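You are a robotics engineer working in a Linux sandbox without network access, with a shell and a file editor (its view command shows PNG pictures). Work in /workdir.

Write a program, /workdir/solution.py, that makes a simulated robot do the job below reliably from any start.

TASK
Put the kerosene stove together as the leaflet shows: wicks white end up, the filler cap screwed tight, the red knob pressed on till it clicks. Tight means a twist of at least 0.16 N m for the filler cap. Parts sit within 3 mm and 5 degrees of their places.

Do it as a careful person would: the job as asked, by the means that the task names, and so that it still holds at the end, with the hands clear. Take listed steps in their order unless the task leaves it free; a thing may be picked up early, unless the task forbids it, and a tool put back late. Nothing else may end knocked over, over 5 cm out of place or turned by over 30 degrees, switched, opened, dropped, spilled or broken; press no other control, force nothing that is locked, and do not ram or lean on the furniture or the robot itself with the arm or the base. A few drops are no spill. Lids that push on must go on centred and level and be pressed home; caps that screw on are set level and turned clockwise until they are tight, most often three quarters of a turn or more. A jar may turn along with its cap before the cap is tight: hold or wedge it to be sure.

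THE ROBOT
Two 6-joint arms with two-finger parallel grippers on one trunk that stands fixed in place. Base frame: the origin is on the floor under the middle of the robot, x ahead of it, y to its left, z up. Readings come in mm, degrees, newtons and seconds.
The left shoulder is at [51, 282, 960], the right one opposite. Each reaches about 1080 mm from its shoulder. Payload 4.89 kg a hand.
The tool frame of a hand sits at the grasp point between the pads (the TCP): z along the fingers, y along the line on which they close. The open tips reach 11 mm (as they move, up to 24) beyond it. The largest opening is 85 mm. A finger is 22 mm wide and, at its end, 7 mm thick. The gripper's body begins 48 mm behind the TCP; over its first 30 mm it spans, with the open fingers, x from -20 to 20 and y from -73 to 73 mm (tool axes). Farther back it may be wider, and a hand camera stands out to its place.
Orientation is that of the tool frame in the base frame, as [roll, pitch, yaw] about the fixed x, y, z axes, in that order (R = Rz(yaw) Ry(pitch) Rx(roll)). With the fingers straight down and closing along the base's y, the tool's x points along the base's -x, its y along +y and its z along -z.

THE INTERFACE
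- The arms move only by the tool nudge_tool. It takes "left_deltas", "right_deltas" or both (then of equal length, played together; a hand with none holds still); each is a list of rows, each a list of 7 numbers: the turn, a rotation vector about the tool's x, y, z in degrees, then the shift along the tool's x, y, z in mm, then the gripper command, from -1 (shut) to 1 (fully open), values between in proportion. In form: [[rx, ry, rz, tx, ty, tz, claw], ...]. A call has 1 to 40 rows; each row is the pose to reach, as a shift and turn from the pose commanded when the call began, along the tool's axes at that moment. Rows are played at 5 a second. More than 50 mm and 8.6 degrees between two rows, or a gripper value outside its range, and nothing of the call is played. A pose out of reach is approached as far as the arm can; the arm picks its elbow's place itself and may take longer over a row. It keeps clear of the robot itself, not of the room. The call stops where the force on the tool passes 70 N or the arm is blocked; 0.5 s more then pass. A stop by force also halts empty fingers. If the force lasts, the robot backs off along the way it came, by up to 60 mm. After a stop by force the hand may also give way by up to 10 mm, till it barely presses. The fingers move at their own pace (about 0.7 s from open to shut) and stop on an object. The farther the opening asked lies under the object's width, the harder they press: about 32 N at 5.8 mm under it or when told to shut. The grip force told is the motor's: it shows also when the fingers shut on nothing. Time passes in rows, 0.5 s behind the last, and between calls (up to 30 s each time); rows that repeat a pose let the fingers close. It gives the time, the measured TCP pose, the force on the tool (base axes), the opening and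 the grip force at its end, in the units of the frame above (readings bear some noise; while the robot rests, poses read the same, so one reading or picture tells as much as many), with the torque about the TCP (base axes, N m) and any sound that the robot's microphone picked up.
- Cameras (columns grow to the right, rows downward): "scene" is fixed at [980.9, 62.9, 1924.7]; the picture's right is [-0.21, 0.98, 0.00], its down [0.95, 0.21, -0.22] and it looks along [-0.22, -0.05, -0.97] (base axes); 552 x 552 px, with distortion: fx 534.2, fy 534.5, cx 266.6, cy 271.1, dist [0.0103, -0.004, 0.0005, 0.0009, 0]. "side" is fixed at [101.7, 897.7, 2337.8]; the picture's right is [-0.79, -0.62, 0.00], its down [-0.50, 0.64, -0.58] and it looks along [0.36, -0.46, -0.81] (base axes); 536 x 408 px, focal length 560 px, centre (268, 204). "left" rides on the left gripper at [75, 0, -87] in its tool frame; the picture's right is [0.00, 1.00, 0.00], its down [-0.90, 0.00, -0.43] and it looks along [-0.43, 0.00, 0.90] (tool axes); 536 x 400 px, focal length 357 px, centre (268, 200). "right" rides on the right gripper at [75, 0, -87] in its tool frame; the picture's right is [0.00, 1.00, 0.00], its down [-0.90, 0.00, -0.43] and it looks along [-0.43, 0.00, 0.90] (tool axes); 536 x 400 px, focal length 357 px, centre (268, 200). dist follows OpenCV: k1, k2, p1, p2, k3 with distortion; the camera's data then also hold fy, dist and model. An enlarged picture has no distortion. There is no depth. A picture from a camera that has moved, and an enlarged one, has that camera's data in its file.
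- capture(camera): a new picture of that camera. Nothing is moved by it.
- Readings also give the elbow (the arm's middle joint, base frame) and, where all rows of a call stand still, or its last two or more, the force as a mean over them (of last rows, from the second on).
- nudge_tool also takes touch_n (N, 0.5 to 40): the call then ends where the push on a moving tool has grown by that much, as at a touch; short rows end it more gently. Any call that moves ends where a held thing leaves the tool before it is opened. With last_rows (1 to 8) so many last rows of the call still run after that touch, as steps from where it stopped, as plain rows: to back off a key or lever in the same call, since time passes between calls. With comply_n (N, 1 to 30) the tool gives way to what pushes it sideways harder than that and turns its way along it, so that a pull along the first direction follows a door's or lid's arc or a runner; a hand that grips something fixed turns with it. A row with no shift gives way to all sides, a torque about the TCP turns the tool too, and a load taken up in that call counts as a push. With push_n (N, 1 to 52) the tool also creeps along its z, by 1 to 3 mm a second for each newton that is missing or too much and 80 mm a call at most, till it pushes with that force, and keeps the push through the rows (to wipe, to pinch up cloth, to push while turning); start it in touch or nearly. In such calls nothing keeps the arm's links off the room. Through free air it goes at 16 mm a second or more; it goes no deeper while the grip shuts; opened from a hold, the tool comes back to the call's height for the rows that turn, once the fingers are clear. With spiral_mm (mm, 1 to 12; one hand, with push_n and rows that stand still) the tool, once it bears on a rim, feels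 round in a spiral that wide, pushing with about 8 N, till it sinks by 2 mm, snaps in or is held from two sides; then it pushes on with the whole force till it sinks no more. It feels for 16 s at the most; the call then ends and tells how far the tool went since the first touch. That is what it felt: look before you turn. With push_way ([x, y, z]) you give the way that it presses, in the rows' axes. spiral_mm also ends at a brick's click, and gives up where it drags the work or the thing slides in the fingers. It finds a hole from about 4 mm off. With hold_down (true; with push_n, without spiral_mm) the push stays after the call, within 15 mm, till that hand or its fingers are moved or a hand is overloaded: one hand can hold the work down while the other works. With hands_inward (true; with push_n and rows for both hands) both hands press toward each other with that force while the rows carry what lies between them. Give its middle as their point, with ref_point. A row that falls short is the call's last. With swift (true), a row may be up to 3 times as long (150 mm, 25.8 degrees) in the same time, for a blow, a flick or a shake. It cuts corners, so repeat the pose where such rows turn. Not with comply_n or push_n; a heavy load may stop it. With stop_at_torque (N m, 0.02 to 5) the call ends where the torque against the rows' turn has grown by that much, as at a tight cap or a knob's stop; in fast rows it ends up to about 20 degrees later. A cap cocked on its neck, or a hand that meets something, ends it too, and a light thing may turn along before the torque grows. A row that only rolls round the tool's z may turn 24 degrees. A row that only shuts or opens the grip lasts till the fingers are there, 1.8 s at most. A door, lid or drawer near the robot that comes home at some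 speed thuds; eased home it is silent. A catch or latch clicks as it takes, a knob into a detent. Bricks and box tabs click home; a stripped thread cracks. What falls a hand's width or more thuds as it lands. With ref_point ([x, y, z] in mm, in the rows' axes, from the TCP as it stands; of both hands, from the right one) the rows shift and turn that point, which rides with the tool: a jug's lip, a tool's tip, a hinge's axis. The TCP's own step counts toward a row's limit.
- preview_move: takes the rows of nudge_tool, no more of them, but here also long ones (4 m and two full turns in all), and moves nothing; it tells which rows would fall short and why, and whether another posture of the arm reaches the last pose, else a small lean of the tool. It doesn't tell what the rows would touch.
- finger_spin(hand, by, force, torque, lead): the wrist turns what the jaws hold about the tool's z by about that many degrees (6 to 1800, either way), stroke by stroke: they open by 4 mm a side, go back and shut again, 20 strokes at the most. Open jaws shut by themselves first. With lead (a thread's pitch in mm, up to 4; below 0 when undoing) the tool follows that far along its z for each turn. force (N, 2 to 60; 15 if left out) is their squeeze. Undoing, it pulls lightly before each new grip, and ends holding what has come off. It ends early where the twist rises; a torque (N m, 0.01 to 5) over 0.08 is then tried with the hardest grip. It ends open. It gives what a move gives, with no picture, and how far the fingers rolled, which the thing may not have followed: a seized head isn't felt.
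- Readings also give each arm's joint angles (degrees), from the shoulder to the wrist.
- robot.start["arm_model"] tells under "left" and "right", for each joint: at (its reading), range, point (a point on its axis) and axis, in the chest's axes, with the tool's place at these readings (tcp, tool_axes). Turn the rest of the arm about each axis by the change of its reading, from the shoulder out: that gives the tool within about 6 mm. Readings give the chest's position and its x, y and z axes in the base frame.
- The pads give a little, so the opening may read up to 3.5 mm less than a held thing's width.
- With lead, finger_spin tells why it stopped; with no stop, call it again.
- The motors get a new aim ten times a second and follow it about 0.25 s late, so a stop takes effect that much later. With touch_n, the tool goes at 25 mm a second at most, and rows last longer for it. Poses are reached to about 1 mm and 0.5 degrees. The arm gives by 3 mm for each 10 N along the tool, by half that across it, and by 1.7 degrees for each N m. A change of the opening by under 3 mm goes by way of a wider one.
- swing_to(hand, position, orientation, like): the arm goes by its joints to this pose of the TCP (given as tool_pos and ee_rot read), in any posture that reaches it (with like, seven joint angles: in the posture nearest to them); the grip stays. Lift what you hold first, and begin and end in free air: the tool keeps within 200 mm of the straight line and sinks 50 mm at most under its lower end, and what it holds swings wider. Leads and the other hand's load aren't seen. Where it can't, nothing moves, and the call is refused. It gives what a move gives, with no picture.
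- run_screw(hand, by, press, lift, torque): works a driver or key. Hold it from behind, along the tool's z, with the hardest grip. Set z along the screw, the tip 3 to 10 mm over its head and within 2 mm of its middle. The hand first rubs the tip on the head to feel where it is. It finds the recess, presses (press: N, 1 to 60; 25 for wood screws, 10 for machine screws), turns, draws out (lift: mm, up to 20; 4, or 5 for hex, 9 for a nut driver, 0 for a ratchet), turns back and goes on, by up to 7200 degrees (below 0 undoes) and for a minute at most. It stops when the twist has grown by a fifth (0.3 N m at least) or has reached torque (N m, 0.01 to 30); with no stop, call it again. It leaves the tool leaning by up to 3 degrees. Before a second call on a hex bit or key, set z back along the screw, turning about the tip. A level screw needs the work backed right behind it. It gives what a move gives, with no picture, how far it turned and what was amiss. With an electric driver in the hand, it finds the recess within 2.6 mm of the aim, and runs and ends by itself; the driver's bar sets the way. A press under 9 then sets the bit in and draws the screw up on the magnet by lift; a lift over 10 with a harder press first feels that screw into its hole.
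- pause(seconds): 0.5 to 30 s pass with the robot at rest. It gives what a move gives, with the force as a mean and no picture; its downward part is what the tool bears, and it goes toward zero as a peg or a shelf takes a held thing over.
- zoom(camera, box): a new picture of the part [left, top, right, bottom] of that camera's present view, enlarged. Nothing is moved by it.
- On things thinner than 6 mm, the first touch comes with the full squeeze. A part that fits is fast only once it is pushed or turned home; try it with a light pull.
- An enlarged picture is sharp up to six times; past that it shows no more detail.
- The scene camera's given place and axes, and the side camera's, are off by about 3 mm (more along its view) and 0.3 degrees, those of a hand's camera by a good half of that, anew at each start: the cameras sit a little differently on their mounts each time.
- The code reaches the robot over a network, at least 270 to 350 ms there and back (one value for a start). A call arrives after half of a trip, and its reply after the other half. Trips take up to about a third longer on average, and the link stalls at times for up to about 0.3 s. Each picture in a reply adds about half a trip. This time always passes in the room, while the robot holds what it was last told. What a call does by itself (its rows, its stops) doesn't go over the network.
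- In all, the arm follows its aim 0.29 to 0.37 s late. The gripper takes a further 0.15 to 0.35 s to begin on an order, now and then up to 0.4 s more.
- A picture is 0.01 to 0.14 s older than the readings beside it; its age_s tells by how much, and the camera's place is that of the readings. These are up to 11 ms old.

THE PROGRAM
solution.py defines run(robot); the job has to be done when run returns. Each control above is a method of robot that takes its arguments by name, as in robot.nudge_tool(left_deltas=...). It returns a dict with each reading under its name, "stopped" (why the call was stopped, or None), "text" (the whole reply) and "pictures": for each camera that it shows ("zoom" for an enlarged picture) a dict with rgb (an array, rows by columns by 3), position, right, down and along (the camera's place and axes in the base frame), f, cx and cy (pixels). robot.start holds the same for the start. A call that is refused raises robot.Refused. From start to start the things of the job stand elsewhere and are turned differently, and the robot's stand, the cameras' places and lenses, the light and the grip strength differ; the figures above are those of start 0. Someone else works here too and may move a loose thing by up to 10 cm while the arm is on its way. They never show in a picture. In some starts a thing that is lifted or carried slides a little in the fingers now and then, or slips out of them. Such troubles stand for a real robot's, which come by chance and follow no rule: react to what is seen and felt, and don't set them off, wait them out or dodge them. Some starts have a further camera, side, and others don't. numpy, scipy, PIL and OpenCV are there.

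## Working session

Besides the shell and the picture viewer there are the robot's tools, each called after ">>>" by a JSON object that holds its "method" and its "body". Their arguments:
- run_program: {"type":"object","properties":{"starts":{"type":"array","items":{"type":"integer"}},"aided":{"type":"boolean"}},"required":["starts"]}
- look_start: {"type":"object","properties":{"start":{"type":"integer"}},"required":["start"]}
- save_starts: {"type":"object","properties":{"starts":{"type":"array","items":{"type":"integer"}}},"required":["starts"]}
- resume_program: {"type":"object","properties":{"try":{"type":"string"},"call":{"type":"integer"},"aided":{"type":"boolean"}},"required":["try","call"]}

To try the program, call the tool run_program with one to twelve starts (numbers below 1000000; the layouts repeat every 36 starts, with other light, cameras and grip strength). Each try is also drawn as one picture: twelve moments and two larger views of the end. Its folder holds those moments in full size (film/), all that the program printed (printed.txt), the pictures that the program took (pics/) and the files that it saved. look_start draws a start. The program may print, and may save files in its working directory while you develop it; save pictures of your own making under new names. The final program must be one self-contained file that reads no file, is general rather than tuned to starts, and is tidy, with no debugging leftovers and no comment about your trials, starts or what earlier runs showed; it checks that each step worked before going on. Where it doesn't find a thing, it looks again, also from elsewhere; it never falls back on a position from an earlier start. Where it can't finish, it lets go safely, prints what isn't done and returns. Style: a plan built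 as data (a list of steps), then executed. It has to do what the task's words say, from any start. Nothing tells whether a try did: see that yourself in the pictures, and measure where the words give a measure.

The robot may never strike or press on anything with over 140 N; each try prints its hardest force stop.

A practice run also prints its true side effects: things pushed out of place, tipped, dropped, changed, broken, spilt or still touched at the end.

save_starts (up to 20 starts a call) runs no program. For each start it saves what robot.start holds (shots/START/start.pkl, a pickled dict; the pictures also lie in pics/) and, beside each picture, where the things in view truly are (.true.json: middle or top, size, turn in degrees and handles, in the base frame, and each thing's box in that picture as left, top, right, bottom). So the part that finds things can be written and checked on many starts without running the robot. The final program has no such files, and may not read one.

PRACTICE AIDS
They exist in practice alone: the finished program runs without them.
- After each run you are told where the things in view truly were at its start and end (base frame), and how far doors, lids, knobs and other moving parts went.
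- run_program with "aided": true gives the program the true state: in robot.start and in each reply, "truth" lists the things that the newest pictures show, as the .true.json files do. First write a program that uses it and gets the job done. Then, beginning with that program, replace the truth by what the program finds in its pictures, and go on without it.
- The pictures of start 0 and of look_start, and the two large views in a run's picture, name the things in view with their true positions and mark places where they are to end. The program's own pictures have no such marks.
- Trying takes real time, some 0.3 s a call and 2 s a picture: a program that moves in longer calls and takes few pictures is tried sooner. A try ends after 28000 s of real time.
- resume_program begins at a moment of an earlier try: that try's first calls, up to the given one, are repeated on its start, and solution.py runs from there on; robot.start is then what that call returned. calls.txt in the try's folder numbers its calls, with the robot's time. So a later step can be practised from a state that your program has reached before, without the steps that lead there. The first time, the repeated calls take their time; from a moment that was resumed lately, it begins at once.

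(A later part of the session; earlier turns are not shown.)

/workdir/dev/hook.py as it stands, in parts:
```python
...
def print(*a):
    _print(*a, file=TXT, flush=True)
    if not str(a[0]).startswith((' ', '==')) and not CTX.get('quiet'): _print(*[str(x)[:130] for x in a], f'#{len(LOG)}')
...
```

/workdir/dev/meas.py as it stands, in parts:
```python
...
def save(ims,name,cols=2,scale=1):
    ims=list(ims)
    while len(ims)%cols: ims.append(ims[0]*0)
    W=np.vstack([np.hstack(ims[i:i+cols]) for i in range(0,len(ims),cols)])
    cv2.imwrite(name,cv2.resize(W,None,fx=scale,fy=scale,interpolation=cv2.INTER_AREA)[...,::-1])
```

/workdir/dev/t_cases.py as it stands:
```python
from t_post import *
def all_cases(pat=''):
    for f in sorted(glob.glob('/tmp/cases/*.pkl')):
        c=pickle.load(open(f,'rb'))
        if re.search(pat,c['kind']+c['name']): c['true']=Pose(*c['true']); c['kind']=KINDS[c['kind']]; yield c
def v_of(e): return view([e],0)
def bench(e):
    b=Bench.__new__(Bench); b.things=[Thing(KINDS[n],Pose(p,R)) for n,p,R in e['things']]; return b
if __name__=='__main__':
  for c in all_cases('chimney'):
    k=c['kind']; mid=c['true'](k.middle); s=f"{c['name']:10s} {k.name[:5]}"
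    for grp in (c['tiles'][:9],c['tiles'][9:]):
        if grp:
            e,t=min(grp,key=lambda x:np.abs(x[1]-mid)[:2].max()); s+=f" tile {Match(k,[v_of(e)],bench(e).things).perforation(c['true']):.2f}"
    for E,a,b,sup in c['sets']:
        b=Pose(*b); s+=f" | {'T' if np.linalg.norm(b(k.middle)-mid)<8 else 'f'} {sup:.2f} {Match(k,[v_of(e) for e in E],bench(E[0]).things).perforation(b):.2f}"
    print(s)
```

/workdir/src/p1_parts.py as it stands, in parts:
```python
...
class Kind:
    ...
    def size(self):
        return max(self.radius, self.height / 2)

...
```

```bash
cd /workdir; ls runs/051_start27/pics | grep png | tail -n +50 | head -50 | tr '\n' ' '; python - <<'E'
from PIL import Image
fs=['105_zoom','106_zoom','122_zoom','123_zoom']
ims=[Image.open(f'/workdir/runs/051_start27/pics/{f}.png').convert('RGB') for f in fs]
print([i.size for i in ims])
W=max(i.size[0] for i in ims);H=max(i.size[1] for i in ims)
o=Image.new('RGB',(2*W,2*H))
for k,i in enumerate(ims): o.paste(i,((k%2)*W,(k//2)*H))
o.save('/tmp/v.png')
E
cat build.sh; cat dev/t_seat.py; ls dev
```

```text
135_zoom.png 136_zoom.png 138_left.png 140_left.png 149_left.png 153_left.png 155_left.png 168_scene.png 169_zoom.png 170_zoom.png 171_zoom.png 172_zoom.png 173_zoom.png 174_zoom.png 175_zoom.png 176_zoom.png 178_left.png 180_left.png 191_scene.png 192_zoom.png 193_zoom.png 194_zoom.png 195_zoom.png 196_zoom.png 197_zoom.png 198_zoom.png 199_zoom.png 201_left.png 203_left.png 216_scene.png 217_zoom.png 218_zoom.png 219_zoom.png 220_zoom.png 221_zoom.png 222_zoom.png 223_zoom.png 224_zoom.png 226_left.png 228_left.png 239_scene.png 240_zoom.png 241_zoom.png 242_zoom.png 243_zoom.png 244_zoom.png 245_zoom.png 246_zoom.png 247_zoom.png 249_left.png [(536, 400), (536, 400), (536, 400), (536, 400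)]
#!/bin/bash
cd /workdir; cat src/p[1-5]_*.py > solution.py
[ "$1" = final ] || cat dev/hook.py $2 >> solution.py
python -c "import ast;ast.parse(open('solution.py').read())" && wc -l solution.py
from t_cases import *
# replay every on-seat measurement of some runs with the new rejection
for run in sys.argv[1:]:
    L=load(run); T=open('/workdir/runs/%03d_start%s/log.txt'%(int(run.split('_')[0]),run.split('_')[1])).read(); n=bad=0; worst=9
    for name,ids in re.findall(r'see ([a-z ]+) (\[[\d, ]+\]).*\n  SITS .* True',T):
        ids=eval(ids); F=[f for f in L[ids[0]]['fits'] if f['kind']==name]; a,b=(Pose(f['p'],f['R']) for f in (F[0],F[-1]))
        B=bench(L[ids[-1]]); t=min((t for t in B.things if t.kind.name==name),key=lambda t:np.linalg.norm(t.pose.p-b.p))
        m=B.match(t,[view(L,i) for i in ids]); r=m.extent(b)/max(m.extent(t.pose),1); worst=min(worst,r); n+=1; bad+=r<.5 or b.p[2]<t.pose.p[2]-6
    print(run,n,'rejected',bad,'worst ratio',round(worst,2)); del L
a.py
c1.py
c2.py
crop.py
cut.py
drops.py
dry.py
dz.py
e1.py
e2.py
e3.py
e4.py
e5.py
e6.py
e7.py
e8.py
ed.py
f1.py
f2.py
f3.py
flip.py
haul.py
he.pkl
held.py
hook.py
inject.py
inject2.py
lay.pkl
lay.py
lib.py
lm.py
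lt.sh
lv.py
m1.py
m2.py
m3.py
m4.py
m5.py
meas.py
mkcases.py
mkres.py
msg.sh
near.py
resume.py
s1.py
s2.py
s3.py
stat.py
stats.py
t1.py
t_50.py
t_blk.py
t_bore.py
t_bore2.py
t_bore3.py
t_cal.py
t_cases.py
t_ends.py
t_haul.py
t_lead.py
t_lead2.py
t_lead3.py
t_lean.py
t_mc.py
t_mc2.py
t_mo.py
t_pd.py
t_post.py
t_post2.py
t_prof.py
t_prof2.py
t_reach.py
t_seat.py
t_sh.py
t_tank.py
t_turn.py
t_u.py
t_w.py
t_wall.py
t_x.py
tr.py
w.py
wicks.py
world.py
x0.py
x1.py
x2.py
```

View /tmp/v.png

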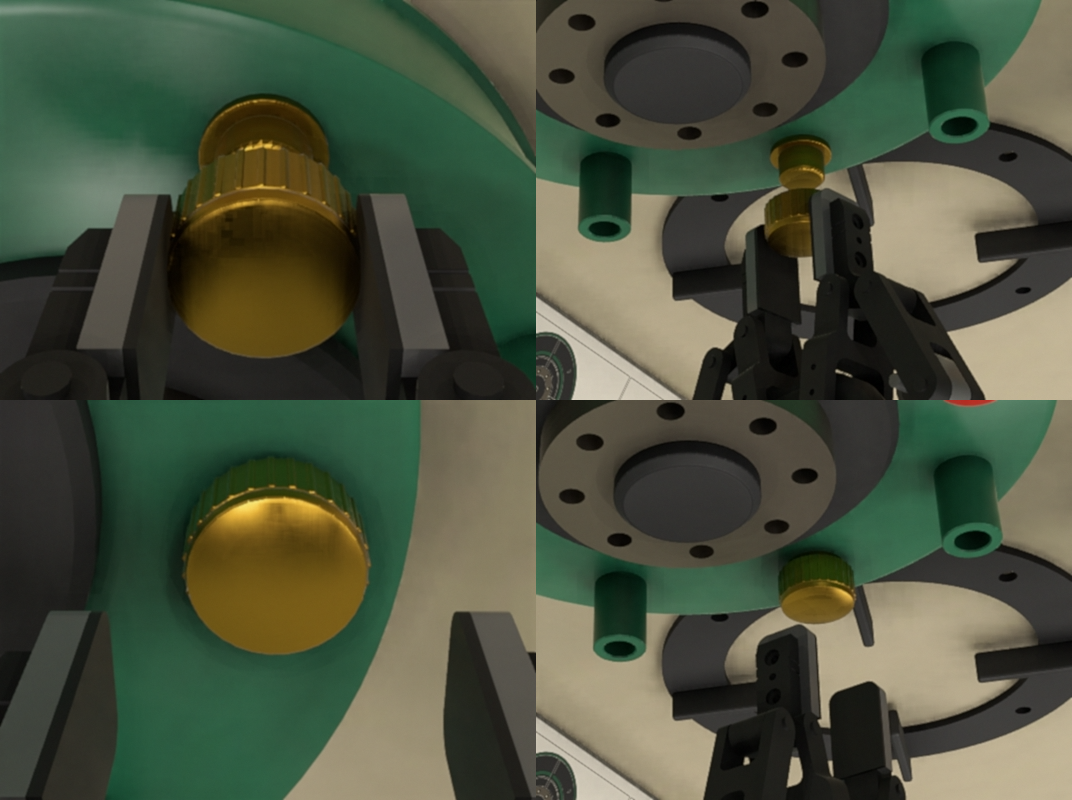

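```bash
cd /workdir; sed -n 1,290p src/p2_sight.py; grep -n "CAP\b" src/p1_parts.py
```

```text
# ------------------------------------------------------------------------------------- pictures

class View:
    """One picture and the camera that took it."""

    def __init__(self, picture, arm=None):
        self.rgb, self.arm = picture['rgb'], arm
        u, _, vt = np.linalg.svd(np.array([picture['right'], picture['down'], picture['along']]).T)
        self.told = Pose(np.array(picture['position'], float), u @ vt)
        self.focal = np.array([picture['f'], picture.get('fy', picture['f'])])
        self.centre = np.array([picture['cx'], picture['cy']]) - 0.5
        self.distortion = picture.get('dist')
        self.size = np.array(self.rgb.shape[1::-1])
        self.hidden = np.zeros(self.rgb.shape[:2], np.uint8)
        self.tones = cv2.GaussianBlur(np.sqrt(self.rgb.astype(np.float32) + 4) * 16, (0, 0), 0.7)
        self.slack = 0.35 if arm and arm.calibrated else 0.8        # how far an outline may be off
        self.fields = {}

    @property
    def camera(self):
        return self.told.shifted(-self.arm.bias) @ self.arm.mount_error if self.arm else self.told

    def project(self, points, camera=None):
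        camera = camera or self.camera
        local = (points - camera.p) @ camera.R
        xy = local[..., :2] / np.maximum(local[..., 2:], 1.0)
        if self.distortion is not None:
            k1, k2, p1, p2, k3 = self.distortion
            x, y = np.moveaxis(np.clip(xy, -1.5, 1.5), -1, 0)
            r2 = x * x + y * y
            gain = 1 + r2 * (k1 + r2 * (k2 + r2 * k3))
            xy = np.stack([x * gain + 2 * p1 * x * y + p2 * (r2 + 2 * x * x),
                           y * gain + p1 * (r2 + 2 * y * y) + 2 * p2 * x * y], -1)
        return self.centre + self.focal * xy

    def scale(self, point):
        """Pixels to the mm at that point."""
        return self.focal[0] / np.linalg.norm(point - self.told.p)

    def at(self, image, pixels):
        spot = np.clip(np.round(pixels).astype(int), 0, self.size - 1)
        return image[spot[..., 1], spot[..., 0]]

    def shows(self, pixels):
        return np.all((pixels > 3) & (pixels < self.size - 4), -1) & (self.at(self.hidden, pixels) == 0)

    def hide(self, bodies):
        """Marks what these convex bodies cover."""
        for corners in bodies:
            if self.camera.inverse()(corners)[:, 2].min() > 20:
                hull = cv2.convexHull(self.project(corners).astype(np.int32))
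                cv2.fillConvexPoly(self.hidden, hull, 1)
                cv2.polylines(self.hidden, [hull], True, 1, 5)

    def edge_field(self, blur):
        """For each pixel a complex number: twice the angle of its edge, near 1 in size if clear."""
        blur = max(round(2 * blur) / 2, 0.5)
        if blur not in self.fields:
            tones = cv2.GaussianBlur(self.tones, (0, 0), blur)
            gx, gy = (cv2.Sobel(tones, cv2.CV_32F, *order, scale=0.125) for order in ((1, 0), (0, 1)))
            edges = ((gx + 1j * gy) ** 2).sum(-1) / ((gx ** 2 + gy ** 2).sum(-1) + 16 / (1 + blur ** 2))
            edges[[0, -1]] = edges[:, [0, -1]] = 0
            self.fields[blur] = edges
        return np.where(self.hidden, 0, self.fields[blur])

    def dotted(self, scale):
        """Where the picture shows small dark dots, such as the holes in a chimney's wall."""
        size = 2 * round(2 * scale) + 1
        if ('dots', size) not in self.fields:
            grey = np.log(self.tones.sum(-1))
            dots = cv2.morphologyEx(grey, cv2.MORPH_BLACKHAT, np.ones((size, size)))
            self.fields['dots', size] = cv2.dilate(dots, np.ones((2 * size, 2 * size))) > 0.08
        return self.fields['dots', size]

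    def nearest_edges(self, pixels, normals, reach):
        """Offsets along the normals to the clearest edges within reach, and which were found."""
        steps = np.arange(-reach - 1, reach + 1.01, 0.25)
        rays = pixels[:, None] + steps[:, None] * normals[:, None]
        tones = np.stack([map_coordinates(self.tones[..., channel], [rays[..., 1], rays[..., 0]],
                                          order=1, mode='nearest') for channel in range(3)], -1)
        slope, steps = np.linalg.norm(tones[:, 4:] - tones[:, :-4], axis=-1), steps[2:-2]
        peak = (slope[:, 1:-1] >= slope[:, :-2]) & (slope[:, 1:-1] > slope[:, 2:])
        merit = peak * slope[:, 1:-1] * np.exp(-(steps[1:-1] / reach) ** 2)
        best, rows = merit.argmax(1) + 1, np.arange(len(pixels))
        before, top, after = (slope[rows, best + k] for k in (-1, 0, 1))
        offsets = steps[best] + 0.125 * (before - after) / np.minimum(before - 2 * top + after, -1e-6)
        return offsets, (merit.max(1) > 0) & (top > 2.5)


def moved(pose, motion, pivot):
    """The pose after a shift (first three) and a turn about the pivot (last three)."""
    turn = rotation(motion[3:])
    return Pose(pivot + turn @ (pose.p - pivot) + motion[:3], turn @ pose.R)


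def lattice(**ranges):
    """All motions on a grid, from (reach, step) for any of x, y, z, rx, ry, rz."""
    axes = [np.arange(-reach, reach + step / 2, step)
            for reach, step in (ranges.get(name, (0, 1)) for name in ('x', 'y', 'z', 'rx', 'ry', 'rz'))]
    return np.stack(np.meshgrid(*axes, indexing='ij'), -1).reshape(-1, 6)


def shifts(frame, **ranges):
    """All shifts on a grid along the axes of a frame."""
    return lattice(**ranges) @ np.kron(np.eye(2), frame.R.T)


class Match:
    """Lays the outline of a part over pictures of it, in which other things may cover it."""

    def __init__(self, kind, views, others=()):
        self.kind, self.views, self.others = kind, views, others

    def in_sight(self, view, points):
        covered = [other.covers(view.camera.p, points, 0.8) for other in self.others]
        return view.shows(view.project(points)) & ~np.any(covered, 0)

    def traces(self, pose):
        """For each view: the outline's visible points, their pixels and their normals there."""
        for view in self.views:
            eye = view.camera.p
            curves = self.kind.outline(pose.inverse()(eye))
            if not curves:
                continue
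            points = np.vstack(curves)
            ahead = points + 0.1 * unit(np.vstack([np.gradient(curve, axis=0) for curve in curves]))
            pixels = view.project(pose(points))
            normals = unit(view.project(pose(ahead)) - pixels)[:, ::-1] * [1, -1]
            seen = self.in_sight(view, pose(points))
            if self.kind not in BLOCKS:
                seen &= ~Thing(self.kind, pose).covers(eye, pose(points), -1.0)
            if seen.sum() > 5:
                yield view, points[seen], pixels[seen], normals[seen]

    def scores(self, pose, motions, pivot, tolerance):
        """For each motion, how well the moved outline lies on edges (up to 1)."""
        turns, total, count = rotation(motions[:, 3:]).transpose(0, 2, 1), np.zeros(len(motions)), 0
        for view, points, _, normals in self.traces(pose):
            edges = view.edge_field(tolerance * view.scale(pose.p))
            for some in (slice(k, k + 500) for k in range(0, len(motions), 500)):
                places = (pose(points) - pivot) @ turns[some] + (pivot + motions[some, None, :3])
                total[some] += (view.at(edges, view.project(places)) @ (normals @ [1, -1j]) ** 2).real
            count += len(points)
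        return total / max(count, 20)

    def search(self, poses, motions, pivot, tolerance):
        """The best that the motions make of any of the poses."""
        scores = np.array([self.scores(pose, motions, pivot, tolerance) for pose in poses])
        start, motion = np.unravel_index(scores.argmax(), scores.shape)
        return moved(poses[start], motions[motion], pivot)

    def merit(self, pose, tolerance):
        return self.scores(pose, lattice(), pose.p, tolerance)[0]

    def roam(self, poses):
        """The best that a random search, narrowing in rounds, makes of any of the poses."""
        kind, random = self.kind, np.random.default_rng(0)
        turn = np.degrees(1 / max(kind.size, 30))
        for spread, keep in ((8.0, 16), (4.0, 8), (2.0, 4), (1.0, 1)):
            motions = np.vstack([np.zeros(6), random.normal(0, spread * np.repeat([1, turn], 3), (3000, 6))])
            tolerance = 0.4 + spread / 4
            poses = [self.search([pose], motions, pose(kind.middle), tolerance) for pose in poses]
            poses = sorted(poses, key=lambda pose: -self.merit(pose, tolerance))[:keep]
        return poses[0]

    def tint(self, tint, points):
        """How strong a tint is at these points."""
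        return np.mean([np.median(np.log(view.at(view.tones, view.project(points))) @ tint) for view in self.views])

    def extent(self, pose):
        """How many points of the outline are in sight."""
        return sum(len(points) for _, points, _, _ in self.traces(pose))

    def sightings(self, pose, reach):
        """The edges found within so many mm of the outline."""
        found = []
        for view, points, pixels, normals in self.traces(pose):
            offsets, good = view.nearest_edges(pixels, normals, max(1.5, reach * view.scale(pose.p)))
            found.append((view, points[good], (pixels + offsets[:, None] * normals)[good], normals[good]))
        return found

    @staticmethod
    def misses(pose, sightings):
        return np.concatenate([np.zeros(0)] + [((view.project(pose(points)) - pixels) * normals).sum(1)
                                               for view, points, pixels, normals in sightings])

    def refine(self, pose, freedom, pivot, reaches=(2.0, 1.0, 0.6)):
        """Fits the pose; freedom tells how far it may be off in each of the six motions."""
        basis = np.diag(np.array(freedom, float))
        basis = basis[basis.any(1)]
        amounts = np.zeros(len(basis))
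        for reach in reaches:
            sightings = self.sightings(moved(pose, amounts @ basis, pivot), reach)
            amounts = least_squares(
                lambda x: np.append(self.misses(moved(pose, x @ basis, pivot), sightings), 0.7 * x),
                amounts, loss='cauchy', f_scale=max(reach, 0.5), max_nfev=15).x
        return moved(pose, amounts @ basis, pivot)

    def support(self, pose):
        """The share of the visible outline that lies on an edge of the right direction."""
        # A fallen post mirrors the table, which blurs its outline.
        hits, blur = [], 1.3 if self.kind is POST and pose.lean > 55 else 0
        for view, _, pixels, normals in self.traces(pose):
            slack = max(0.8, max(view.slack, blur) * view.scale(pose.p))
            offsets, good = view.nearest_edges(pixels, normals, 2 * slack)
            edges = view.at(view.edge_field(0.8), pixels + offsets[:, None] * normals)
            aligned = (edges * (normals @ [1, -1j]) ** 2).real > 0.6 * np.abs(edges)
            hits += list(good & aligned & (np.abs(offsets) < slack))
        return sum(hits) / max(len(hits), 20)

    def fit_standing(self, pose, reach, turns=(0,)):
        """Fits a thing that stands flat on the table, up to so far from where it is expected."""
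        turn, poses = 4 if self.kind.symmetry else 0, [pose @ standing(ORIGIN, yaw) for yaw in turns]
        pose = self.search(poses, lattice(x=(reach, 1.5), y=(reach, 1.5), rz=(turn, 1)), pose.p, 1.0)
        pose = self.search([pose], lattice(x=(3, 0.5), y=(3, 0.5), rz=(turn / 4, 0.5)), pose.p, 0.4)
        return self.refine(pose, (3, 3, 0, 0, 0, turn / 2), pose.p, (1.5, 1.0, 0.6))

    def fit_turn(self, pose):
        """Fits the tank's turn: its sockets tell it but for quarter turns; spindle and neck are not green."""
        def likelihood(option):
            green = sum(self.tint(GREEN, option(circle(5, 83, place))) for place in (SPINDLE, NECK))
            return self.support(option) - 0.1 * green

        pose = self.fit_standing(pose, 3, range(0, 90, 6))
        quarters = [pose @ standing(ORIGIN, yaw) for yaw in range(0, 360, 90)]
        return self.fit_standing(max(quarters, key=likelihood), 1.5)

    def fit_stored(self, pose):
        """Fits a wick or a post that leans in its hole. Several pictures also tell where the hole is."""
        lean, off = np.degrees(6 / self.kind.height), (4 * (len(self.views) > 1), 1)
        pose = self.search([pose], lattice(x=off, y=off, rx=(lean, lean / 8), ry=(lean, lean / 8)), pose.p, 0.7)
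        return self.refine(pose, (0.5, 0.5, 0, 2, 2, 0), pose.p, (1.2, 0.6))

    def best(self, *poses):
        """The pose that lies best on the edges; the first one unless another is clearly better."""
        return poses[np.argmax([self.support(pose) + 0.03 * (pose is poses[0]) for pose in poses])]

    def polish(self, pose, pivot):
        """Fits all freedoms from near by. A rod is also tried along its length, which its flanks do not tell."""
        freedom = (3, 3, 3, 3, 3, 2 if self.kind.symmetry or pose.lean > 20 else 0)
        pose = self.refine(pose, freedom, pivot, (1.5, 0.8, 0.5))
        if self.kind not in RODS:
            return pose
        along = self.search([pose], shifts(pose, z=(20, 0.5)), pivot, 0.5)
        return self.best(pose, self.refine(along, freedom, pivot, (0.8, 0.5)))

    def fit_across(self, pose):
        """Fits a part to a single picture, which tells little of its distance if it is thin."""
        fit = self.search([pose], shifts(self.views[0].camera, x=(3, 0.5), y=(3, 0.5)), pose.p, 0.5)
        freedom = np.repeat([self.kind.radius / 25, 0.3], 3)
        return self.best(self.refine(fit, freedom, fit(self.kind.middle), (1.2, 0.8)), pose)

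    def fit_free(self, pose, pivot):
        """Fits all freedoms of a part. If it is not near the pose, it may have slid, swung or rolled."""
        lean = np.degrees(1.5 / max(self.kind.height, self.kind.radius, 30))
        fit = self.polish(pose, pivot)
        if self.support(fit) < 0.72:
            motions = lattice(x=(3, 1.5), y=(3, 1.5), z=(12, 1.5), rx=(5 * lean, lean), ry=(5 * lean, lean))
            fit = self.best(fit, self.polish(self.search([pose], motions, pivot, 1.0), pivot))
        if self.support(fit) < 0.62:
            lower = [pose.shifted(-z * UP) for z in np.linspace(0, min(self.kind.size, 30), 6)]
            fit = self.best(fit, self.polish(self.roam([fit, *lower]), pivot))
        return fit

    def fit_lying(self, pose):
        """Fits a rod that lies flat on the table near that pose. Many places are tried, as its gleam misleads."""
        place, heading = np.array([*pose(self.kind.middle)[:2], TABLE]), bearing(pose.R[:, 2])
        near, fits = lattice(x=(1.5, 0.5), y=(1.5, 0.5), rz=(1, 0.5)), []
        for aside, turn in product(range(-15, 16, 3), np.arange(-10, 11, 2.5)):
            start = self.kind.lying(place + polar(aside, heading + 90), heading + turn)
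            fits.append(self.search([start], near, start(self.kind.middle), 0.4))
        return max(fits, key=lambda fit: self.support(fit) + self.rod_colour(fit))

    def rod_colour(self, pose):
        """How well the colours suit a rod: a wick's foot is brass, a post's middle is unlike either side."""
        scores, weights = [0.0], [1]
        for view, points, _, _ in self.traces(pose):
            tint, axis = Match(self.kind, [view]).tint, pose(points * UP)
            across = 11 * unit(np.cross(pose.R[:, 2], view.told.p - pose.p))
            if self.kind is WICK:
                score = tint(BRASS, pose(line(3 * UP, 10 * UP))) - tint(BRASS, pose(line(32 * UP, 39 * UP)))
            else:
                score = 1.8 * min(abs(tint(WOOD, axis + aside) - tint(WOOD, axis)) for aside in (across, -across))
            scores.append(score)
            weights.append(len(points))
        return min(np.average(scores, weights=weights), 0.3 if self.kind is WICK else 0.8)

    def perforation(self, pose):
        """How much of the side of a chimney that faces the cameras is dotted, up to 1."""
222:            *flanks(eye, 14.1, 3, 11, count=6), *hollow(eye, CAP.bore)]
383:CAP = Kind('filler cap', [Solid(14.4, 0, 15)], cap_outline, probes(BRASS, 9, 13, 20, (0, 16), 12),
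```

```bash
cd /workdir; sed -n 170,262p src/p1_parts.py; sed -n 378,390p src/p1_parts.py; sed -n 1,200p src/p3_arm.py; cat runs/051_start27/pics/122_zoom.json; cat dev/hook.py | head -80
```

```text
        first, span = (eye + enter * rays - centres)[..., :2], ((leave - enter) * rays)[:, :2]
        share = np.clip(-(first * span).sum(-1) / np.maximum((span * span).sum(-1), 1e-9), 0, 1)
        nearest, farthest = flat(first + share[..., None] * span), np.maximum(flat(first), flat(first + span))
        crosses = (nearest < self.outer + margin) & (farthest > self.inner - margin)
        return crosses.any(0) & (leave > enter)[:, 0]


def arc(eye, radius, z, side, span, centre=ORIGIN):
    """Part of a level circle: near to an eye above it (1) or far from it (-1); from below, the reverse."""
    count = int(np.clip(np.radians(span) * radius / 1.2, 8, 36))
    middle = bearing((eye - centre) * (side if eye[2] > z else -side))
    return centre + polar(radius, middle + np.linspace(-span, span, count), z)


def circle(radius, z, centre=ORIGIN):
    return centre + polar(radius, np.linspace(0, 360, int(np.clip(3 * radius, 14, 64)), False), z)


def line(a, b, count=12):
    return np.linspace(a, b, count)


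def flanks(eye, radius, bottom, top, centre=ORIGIN, count=12):
    """The two straight edges that an upright cylinder shows to the eye."""
    spread = np.degrees(np.arccos(min(radius / max(flat(eye - centre), 1e-6), 1.0)))
    feet = centre + polar(radius, bearing(eye - centre) + np.array([-spread, spread]))
    return [line(foot + bottom * UP, foot + top * UP, count) for foot in feet]


def hollow(eye, radius):
    """The rim of a hole in a part's foot, if that faces the eye."""
    return [polar(radius, np.arange(0, 360, 15.0))] if unit(eye)[2] < -0.2 else []


def tank_outline(eye):
    curves = [circle(4.29, 100.3, hole) for hole in WICK_HOLES]
    for socket in SOCKETS:
        curves += [circle(6.16, 105.0, socket), arc(eye, 10.0, 104.6, -1, 80, socket),
                   arc(eye, 10.2, 75.7, 1, 60, socket), *flanks(eye, 10.2, 79, 101, socket, 6)]
    return curves + [circle(49.25, 100.3), arc(eye, 71.5, 83.0, -1, 80), arc(eye, 71.5, 75.0, 1, 70),
                     arc(eye, 124.4, 73.7, -1, 80), arc(eye, 124.1, 0.0, 1, 60),
                     arc(eye, 24.1, 106.2, -1, 80), arc(eye, 11.9, 75.5, 1, 80, NECK),
                     arc(eye, 7.7, 75.0, 1, 70, SPINDLE)]


def knob_outline(eye):
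    return [arc(eye, 13.0, 17.3, -1, 80), arc(eye, 12.5, 17.3, 1, 60), arc(eye, 13.1, 0.0, 1, 65),
            *flanks(eye, 13.3, 3, 12, count=6), *hollow(eye, KNOB.bore)]


def cap_outline(eye):
    return [arc(eye, 14.0, 14.5, -1, 80), arc(eye, 13.3, 14.0, 1, 60), arc(eye, 14.1, 0.0, 1, 65),
            *flanks(eye, 14.1, 3, 11, count=6), *hollow(eye, CAP.bore)]


def wick_outline(eye):
    return [arc(eye, 3.15, 42.1, -1, 65), arc(eye, 3.9, 30.4, 1, 60), arc(eye, 3.4, 0.0, 1, 55),
            *flanks(eye, 3.9, 3, 28), *flanks(eye, 3.8, 32, 38, count=5)]


def post_ends(eye):
    point = [line(low[0], high[0], 4) for low, high in zip(flanks(eye, 3.6, 140, 141), flanks(eye, 1.2, 145, 146))]
    return [arc(eye, 5.8, 135.3, 1, 70), arc(eye, 5.2, 0.0, 1, 55), *point]


def post_outline(eye):
    return post_ends(eye) + flanks(eye, 5.95, 3, 132, count=24)


def spreader_outline(eye):
    return [arc(eye, 30.7, 11.8, -1, 85), arc(eye, 30.7, 7.8, 1, 80), arc(eye, 6.8, 11.8, 1, 65),
            arc(eye, 6.9, 26.1, -1, 65), *flanks(eye, 6.8, 14, 24, count=5)]


def tube_outline(radius, height):
    def outline(eye):
        return [arc(eye, radius + 0.4, height - 0.8, -1, 85), arc(eye, radius - 2.7, height + 0.2, 1, 80),
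                arc(eye, radius - 0.3, 0.0, 1, 60), *flanks(eye, radius, 6, height - 8)]
    return outline


def ring_outline(eye):
    curves = [arc(eye, 118.0, 5.0, -1, 85), arc(eye, 118.0, 0.0, 1, 85), arc(eye, 84.2, 5.0, 1, 85),
              arc(eye, 84.2, 0.0, -1, 85)]
    for hole, angle in zip(SOCKETS, range(0, 360, 90)):
        along, across = polar(1.0, angle), polar(2.75, angle + 90)
        across = across * np.sign(across @ eye)
        curves += [arc(eye, 4.5, 5.0, 1, 80, hole),
                   line(60 * along - across + 21.1 * UP, 78 * along - across + 21.1 * UP, 6),
                   line(60 * along + across + 6.0 * UP, 78 * along + across + 6.0 * UP, 6)]
    return curves


             *(Solid(10, 73, 105, a=socket) for socket in SOCKETS)],
            tank_outline, probes(GREEN, 115, 75, 130, (0, 75)) + probes(GREEN, 80, 75, 64, (85,)),
            360, Grip(99, 48.1, 62, 62, ANY_TILT[:7], floor=97.5, ahead=6))
KNOB = Kind('red knob', [Solid(13.4, 0, 18)], knob_outline, probes(RED, 8, 15, 19, (0, 18), 12),
            0, Grip(5, 26.9, 45, 42, ANY_TILT[:5], floor=0.5), bore=3.4)
CAP = Kind('filler cap', [Solid(14.4, 0, 15)], cap_outline, probes(BRASS, 9, 13, 20, (0, 16), 12),
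           0, Grip(4, 28.6, 47, 44, (0,), floor=0.5), bore=9.5)
WICK = Kind('wick', [Solid(4, 0, 42)], wick_outline, grip=Grip(28, 8.0, 22, 17, ROD_TILTS))
POST = Kind('post', [Solid(6, 0, 146)], post_outline, grip=Grip(119, 11.4, 28, 24, ROD_TILTS))
POST_ENDS = Kind('ends of a post', [Solid(6, 0, 135)], post_ends)
INNER = Kind('inner chimney', [Solid(28, 0, 75, 25)], tube_outline(28, 75),
             tube_probes(DARK, 26.5, 75), 0, Grip(55, 55.2, 75, 70, ANY_TILT[:7]))
SPREADER = Kind('flame spreader', [Solid(31, 0, 11), Solid(6.5, 11, 27)], spreader_outline,

# ------------------------------------------------------------------------------------- the arms

CAMERA_MOUNT = Pose(np.array([75.0, 0.0, -87.0]),
                    np.array([[0, 1, 0], [-0.9025, 0, -0.4306], [-0.4306, 0, 0.9025]]).T)
PICTURE = np.array([536.0, 400.0])
FOCAL = 357.4
FELL_SHORT = 'it fell short of its aim'


def tool_axes(heading, tilt=0.0):
    """Fingers down but leaning towards the heading, the camera on the side they lean away from."""
    return rotation(heading * UP) @ rotation([0, -tilt, 0]) @ np.diag([-1.0, 1.0, -1.0])


def heading_of(tool):
    return wrap(bearing(tool.R[:, 1]) - 90)


def between(start, goal, share):
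    """A tool pose on the way from one to another; the wrist never takes the way round the back."""
    turn = heading_of(goal) - heading_of(start)
    straight = start.towards(Pose(goal.p, rotation(-turn * UP) @ goal.R), share)
    return Pose(straight.p, rotation(share * turn * UP) @ straight.R)


def strides(start, goal, step):
    """How many rows it takes from one tool pose to another, at so many mm a row."""
    return max(np.linalg.norm(goal.p - start.p) / step, np.linalg.norm(rotation_vector(start.R.T @ goal.R)) / 7.5)


def zoom_box(pixels, size, limit):
    """The part of a picture to enlarge so that it shows these pixels; None if that gains little."""
    low, high = np.clip([pixels.min(0) - 10, pixels.max(0) + 10], 0, size)
    zoom = min(limit, (size / np.maximum(high - low, 1)).min())
    corner = np.clip((low + high - size / zoom) / 2, 0, size - size / zoom)
    return [int(v) for v in (*corner, *(corner + size / zoom))] if zoom > 1.2 else None


def photograph(robot, camera, box=None):
    if box:
        return robot.zoom(camera=camera, box=box)['pictures']['zoom']
    return robot.capture(camera=camera)['pictures'][camera]


def tip_reach(gap):
    """How far the finger tips stand out beyond the tool's grasp point."""
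    return float(np.interp(gap, [30, 56, 85], [24, 20, 11]))


def hand_bodies(gap):
    """The hand as convex bodies in its own frame: two pads, two links, the palm, then the rest."""
    half, tip = gap / 2, tip_reach(gap)
    pad = [(half, tip), (half + 7, tip), (half + 7, tip - 6), (half + 14, tip - 13),
           (half + 14, tip - 39), (half, tip - 39)]
    link = [(half + 3, tip - 39), (half + 14, tip - 36), (half + 30, tip - 46),
            (max(63, half + 31), -68), (35, -80), (8, -60)]

    def box(y, low, high):
        return [(-y, low), (y, low), (y, high), (-y, high)]

    sections = [(np.multiply(shape, (side, 1)), (-width, width))
                for shape, width in ((pad, 11), (link, 19)) for side in (1, -1)]
    sections += [(box(30, -80, -48), (-20, 20)), (box(38, -300, -78), (-38, 38)),
                 (box(16, -120, -80), (66, 101)), (box(12, -126, -100), (38, 66)),
                 (box(20, -124, -82), (-54, -28))]
    return [np.array([[(x, y, z) for y, z in shape] for x in xs], float) for shape, xs in sections]


@lru_cache(maxsize=None)
def hand_points(gap):
    """Points on the hand's surface: those of the pads, and all the others."""
    clouds = []
    for near, far in hand_bodies(gap):
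        rim = np.vstack([np.linspace(a, b, int(np.linalg.norm(b - a) / 9) + 1, False)
                         for a, b in zip(near, np.roll(near, 1, 0))])
        depth = far[0] - near[0]
        clouds.append(np.vstack([rim + share * depth for share in np.linspace(0, 1, 4)]))
    return np.vstack(clouds[:2]), np.vstack(clouds[2:])


class Arm:
    """One arm: where it is, where it was told to be, and what it holds."""

    def __init__(self, robot, name):
        self.robot, self.name, self.side = robot, name, 1 if name == 'left' else -1
        self.base, self.side_room = np.array([60.0, 420.0 * self.side, 960.0]), SIDE_ROOM
        self.read(robot.start)
        self.aim, self.gap = self.pose, min(self.opening, 85.0)
        self.biases, self.bias = [], np.zeros(3)
        self.mount_error, self.calibrated = Pose(ORIGIN), False
        self.load, self.grip, self.reply = None, None, None
        self.balked = []        # tool poses at which the empty hand was stopped, or a grasp came to nothing

    def read(self, reply):
        angles = reply[f'{self.name}_ee_rot']
        self.pose = Pose(np.array(reply[f'{self.name}_tool_pos'], float),
                         Rotation.from_euler('xyz', angles, degrees=True).as_matrix())
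        self.force = np.array(reply[f'{self.name}_force'], float)
        self.opening = float(reply[f'{self.name}_finger_gap'])
        return reply

    def wrist(self, tool):
        """For a tool pose: the heading of the arm's plane, and where the two wrist joints lie."""
        outer = tool([0, 0, -242])
        offset = np.degrees(np.arcsin(min(134 / flat(outer - self.base), 1)))
        heading = bearing(outer - self.base) + self.side * offset
        return heading, outer - 100 * unit(np.cross(tool.R[:, 2], polar(1.0, heading + 90))), outer

    def spare(self, tool):
        """How much of its reach the arm has left with that tool pose."""
        heading, inner, _ = self.wrist(tool)
        return 817 - np.hypot((inner - self.base) @ polar(1.0, heading), inner[2] - self.base[2])

    def twist(self, tool):
        """How far the last joint is turned from its middle with that tool pose."""
        heading, inner, outer = self.wrist(tool)
        joint = np.degrees(np.arccos(np.clip(unit(inner - outer) @ tool.R[:, 0], -1, 1)))
        return max(joint, abs(heading_of(tool) - heading))

    def wrist_points(self, tool):
        """Points on the underside of the wrist."""
        heading, inner, outer = self.wrist(tool)
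        underside = np.vstack([circle(15, -55)[::5], circle(50, -30)[::4]])
        joints = (outer, *(inner + polar(out * self.side, heading + 90) for out in (0, 90, 175)))
        return np.vstack([joint + underside for joint in joints])

    def overhang(self, tool):
        """How far hand and wrist stand out beyond the room to their side with that tool pose."""
        points = np.vstack([tool(hand_points(85)[1][::7]), self.wrist_points(tool)])
        return (self.side * points[:, 1]).max() - self.side_room

    def balks_near(self, tool):
        """How often much the same tool pose has led nowhere."""
        return sum(flat(tool.p - pose.p) < 50 and np.trace(tool.R.T @ pose.R) > 2.85 for pose in self.balked)

    def drawn_in(self, tool):
        """The tool pose, shifted if need be to where the arm reaches it and has room."""
        tool = tool.shifted(1.3 * max(4 - self.spare(tool), 0) * unit((self.base - tool.p) * [1, 1, 0]))
        return tool.shifted([0, -self.side * max(self.overhang(tool), 0), 0])

    def raised(self, tool, level):
        """The tool pose lifted to that level, or as near to it as the arm reaches."""
        lifts = np.linspace(max(level - tool.p[2], 0), 0, 16)
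        return tool.shifted(next((z for z in lifts if self.spare(tool.shifted(z * UP)) > 5), 0) * UP)

    def move(self, *poses, gap=None, step=35.0, rest=1, **guards):
        """Goes through the poses in straight lines. Tells why it stopped early, if it did."""
        self.gap = self.gap if gap is None else gap
        path, setbacks = [self.aim], 0
        for pose in poses:
            start = path[-1]
            count = int(np.ceil(strides(start, pose, step)))
            path += [start.towards(pose, (k + 1) / count) for k in range(count)]
        path = path[1:] + [path[-1]] * max(rest, len(path) == 1)
        while path:
            stopped = self.play(path[:40], guards)
            if not stopped:
                path = path[40:]
            elif setbacks < 2 and ('left the tool' in stopped or stopped == FELL_SHORT):
                # Word of a slip may come a call late, and a hand that fell short may yet get there.
                path, setbacks = path[np.argmin([strides(self.aim, pose, step) for pose in path]):], setbacks + 1
            else:
                return stopped
        return None

    def play(self, path, guards):
        steps = [self.aim.inverse() @ pose for pose in path]
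        rows = [[*map(float, rotation_vector(step.R)), *map(float, step.p), self.gap / 42.5 - 1]
                for step in steps]
        self.reply = self.read(self.robot.nudge_tool(**{f'{self.name}_deltas': rows}, **guards))
        travelled, stopped = np.linalg.norm(path[-1].p - self.aim.p), self.reply['stopped']
        if not stopped and 'push_n' not in guards and flat(self.pose.p - path[-1].p) > 8:
            stopped, self.aim = FELL_SHORT, self.pose
        elif stopped and list(guards) == ['touch_n'] and 'left the tool' not in stopped:
            way = path[-1].p - self.aim.p
            share = np.clip((self.pose.p - self.aim.p) @ way / max(way @ way, 1e-6), 0, 1)
            self.aim = self.aim.towards(path[-1], share)
        elif stopped or 'push_n' in guards:
            self.aim = self.pose
        elif travelled > 20 and np.linalg.norm(self.force) < 1.8:
            self.aim = path[-1].towards(self.pose, 0.3)
        else:
            self.aim = path[-1]
        if self.load and self.opening < 0.5 * self.grip.width:
            thing = self.release()
            thing.lost = True
            raise Trouble(f'the {thing.kind.name} slipped out of the fingers')
        return stopped

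    def take(self, thing, place, grip):
        """Notes that a thing is now in the hand, at that place."""
        self.load, self.grip, thing.source = thing, grip, (thing.on, thing.place)
        thing.on, thing.place = self, place

    def release(self):
        """Notes that the load is no longer in the hand."""
        thing, self.load = self.load, None
        thing.note(thing.pose, None)
        return thing
{"position": [774.7, 179.6, 967.5], "right": [-0.1056, 0.9942, 0.02], "down": [0.8966, 0.0865, 0.4343], "along": [0.4301, 0.0638, -0.9005], "f": 987.6, "cx": 284.6, "cy": 128.2, "age_s": 0.025}

# ===== practice logging (not part of the final program) =====
import pickle, time, traceback, re
np.set_printoptions(suppress=True, precision=1, linewidth=200)
TXT = open('log.txt', 'w'); _print = print
def print(*a):
    _print(*a, file=TXT, flush=True)
    if not str(a[0]).startswith((' ', '==')) and not CTX.get('quiet'): _print(*[str(x)[:130] for x in a], f'#{len(LOG)}')
LOG = []; T0 = time.time(); CTX = {'step': '', 'calls': 0}
def _f(p): return f'[{p.p[0]:.1f} {p.p[1]:.1f} {p.p[2]:.1f} lean {p.lean:.1f} yaw {p.yaw:.1f}]'
def _extra(rep):
    extra = [l[:260] for l in rep['text'].split('\n') if l and not l.startswith(('left_', 'right_', 'time_s', 'chest', 'left joints', 'right joints'))]
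    return re.sub(r'stopped in row (\d+) .{0,14} the force on the tool changed by as much as was asked[^|]*', r'TOUCH@\1', ' | '.join(extra))
class Spy:
    def __init__(self, robot): self.r = robot; self.start = robot.start; self.Refused = robot.Refused
    def __getattr__(self, name):
        def call(**k):
            rep = getattr(self.r, name)(**k); CTX['calls'] += 1; CTX['truth'] = rep.get('truth')
            if name in ('nudge_tool', 'finger_spin'):
                h = k.get('hand') or ('left' if 'left_deltas' in k else 'right'); rows = k.get(h + '_deltas', [])
                g = {x: y for x, y in k.items() if not x.endswith('deltas') and x not in ('push_way', 'hand')}
                print(f"   {CTX['calls']}{h[0]} t{rep['time_s']:.0f} n{len(rows)} {np.array(rep[h + '_tool_pos'])} F{np.array(rep[h + '_force'])} g{rep[h + '_finger_gap']}/{rep[h + '_grip_force']:.0f} {g or ''} {_extra(rep)}")
            return rep
        return call
_vinit = View.__init__
def vinit(self, picture, arm=None):
    _vinit(self, picture, arm); self.id = len(LOG)
    ok, jpg = cv2.imencode('.png', self.rgb)
    LOG.append(dict(truth=CTX.get('truth'), step=CTX['step'], png=jpg, pic={k: v for k, v in picture.items() if k != 'rgb'}, arm=arm and arm.name, fits=[], cam=(self.camera.p, self.camera.R),
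                    things=[(t.kind.name, t.pose.p, t.pose.R) for t in (CTX['job'].things if 'job' in CTX else []) if t.known], tool=arm and (arm.pose.p, arm.pose.R, arm.opening)))
View.__init__ = vinit
_support = Match.support
def support(self, pose):
    s = _support(self, pose); n = 0
    for v in self.views:
        pix = np.vstack([np.zeros((0, 2))] + [t[2] for t in Match(self.kind, [v], self.others).traces(pose)]).astype('f4'); n += len(pix)
        LOG[v.id]['fits'].append(dict(kind=self.kind.name, p=pose.p, R=pose.R, s=s, views=[w.id for w in self.views], hidden=np.packbits(v.hidden), cam=(v.camera.p, v.camera.R), pix=pix))
    line = f'   see {self.kind.name} {[v.id for v in self.views]} {s:.2f}/{n} {_f(pose)}'
    if line != CTX.get('last'): print(line)
    CTX['last'] = line
    return s
Match.support = support
_guesses = Survey.guesses
def guesses(self, kind, others):
    r = _guesses(self, kind, others); print(f'   survey {kind.name}', [p.p[:2].astype(int).tolist() for p in r]); return r
Survey.guesses = guesses
def wrapm(name, after):
    f = getattr(Job, name)
    def g(self, *a, **k):
        r = f(self, *a, **k); after(self, r, *a, **k); return r
    setattr(Job, name, g)
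wrapm('calibrate', lambda j, r, arm: print('  CAL', arm.name, arm.bias, arm.mount_error.p, rotation_vector(arm.mount_error.R).round(2).tolist(), _f(j.tank.pose), 'scene', j.scene_error))
wrapm('grasp', lambda j, r, t, *a, **k: print('  GRASP', t.kind.name, r.name, f'head {heading_of(r.pose):.0f} tilt {180-r.pose.lean:.0f} gap {r.opening} hold', t.place.p))
wrapm('sits', lambda j, r, arm, t: print('  SITS', t.kind.name, r, t.pose.p - j.seat_pose(t.seat).p, f'lean {t.pose.lean:.1f}'))
wrapm('lead', lambda j, r, t, look, tile: print('  LEAD', len(LOG) - 1, tile[:2], f'{r[0]:.2f}', r[1] and _f(r[1])))
def _truth(t):
    c = [x for x in CTX.get('truth') or [] if t.kind.name in x['name']]
    if not c: return ''
    x = min(c, key=lambda x: np.linalg.norm(x['centre'] - t.middle)); return f"err {t.middle - x['centre']} tilt {x['tilt']}"
wrapm('seek', lambda j, r, t: print('found', t.kind.name, 'on', t.on and t.on.kind.name, t.middle.astype(int), f'lean {t.pose.lean:.0f} to {bearing(t.pose.R[:, 2]):.0f}', _truth(t)))
wrapm('put', lambda j, r, arm, on, place: print('put on', on and on.kind.name, _f(place)))
_measure = Job.measure
def measure(self, thing, views, *a, **k):
    arm = thing.held; b = thing.place
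    r = _measure(self, thing, views, *a, **k)
    if arm:
        pv = b.inverse()([0, 0, 15]); d = thing.place(pv) - b(pv); w = rotation_vector(thing.place.R @ b.R.T)
        print('  HELD', thing.kind.name, r, 'slid', d, 'turn', w, 'BIG' * int(np.abs(d).max() > 2.5 or np.abs(w[:2]).max() > 4))
    return r
Job.measure = measure
def _dump():
    for k in range(max(CTX.get('dumped', 0) - 50, 0) // 50 * 50, len(LOG), 50): pickle.dump(LOG[k:k + 50], open(f'log{k // 50:03d}.pkl', 'wb'))
    CTX['dumped'] = len(LOG)
_attempt = Job.attempt
def attempt(self, step):
    CTX['step'] = step.title; CTX['job'] = self
    if CTX.get('dump'): _dump()
    print(f'== {step.title} ({time.time() - T0:.0f}s real, call {CTX["calls"]})')
    return _attempt(self, step)
```

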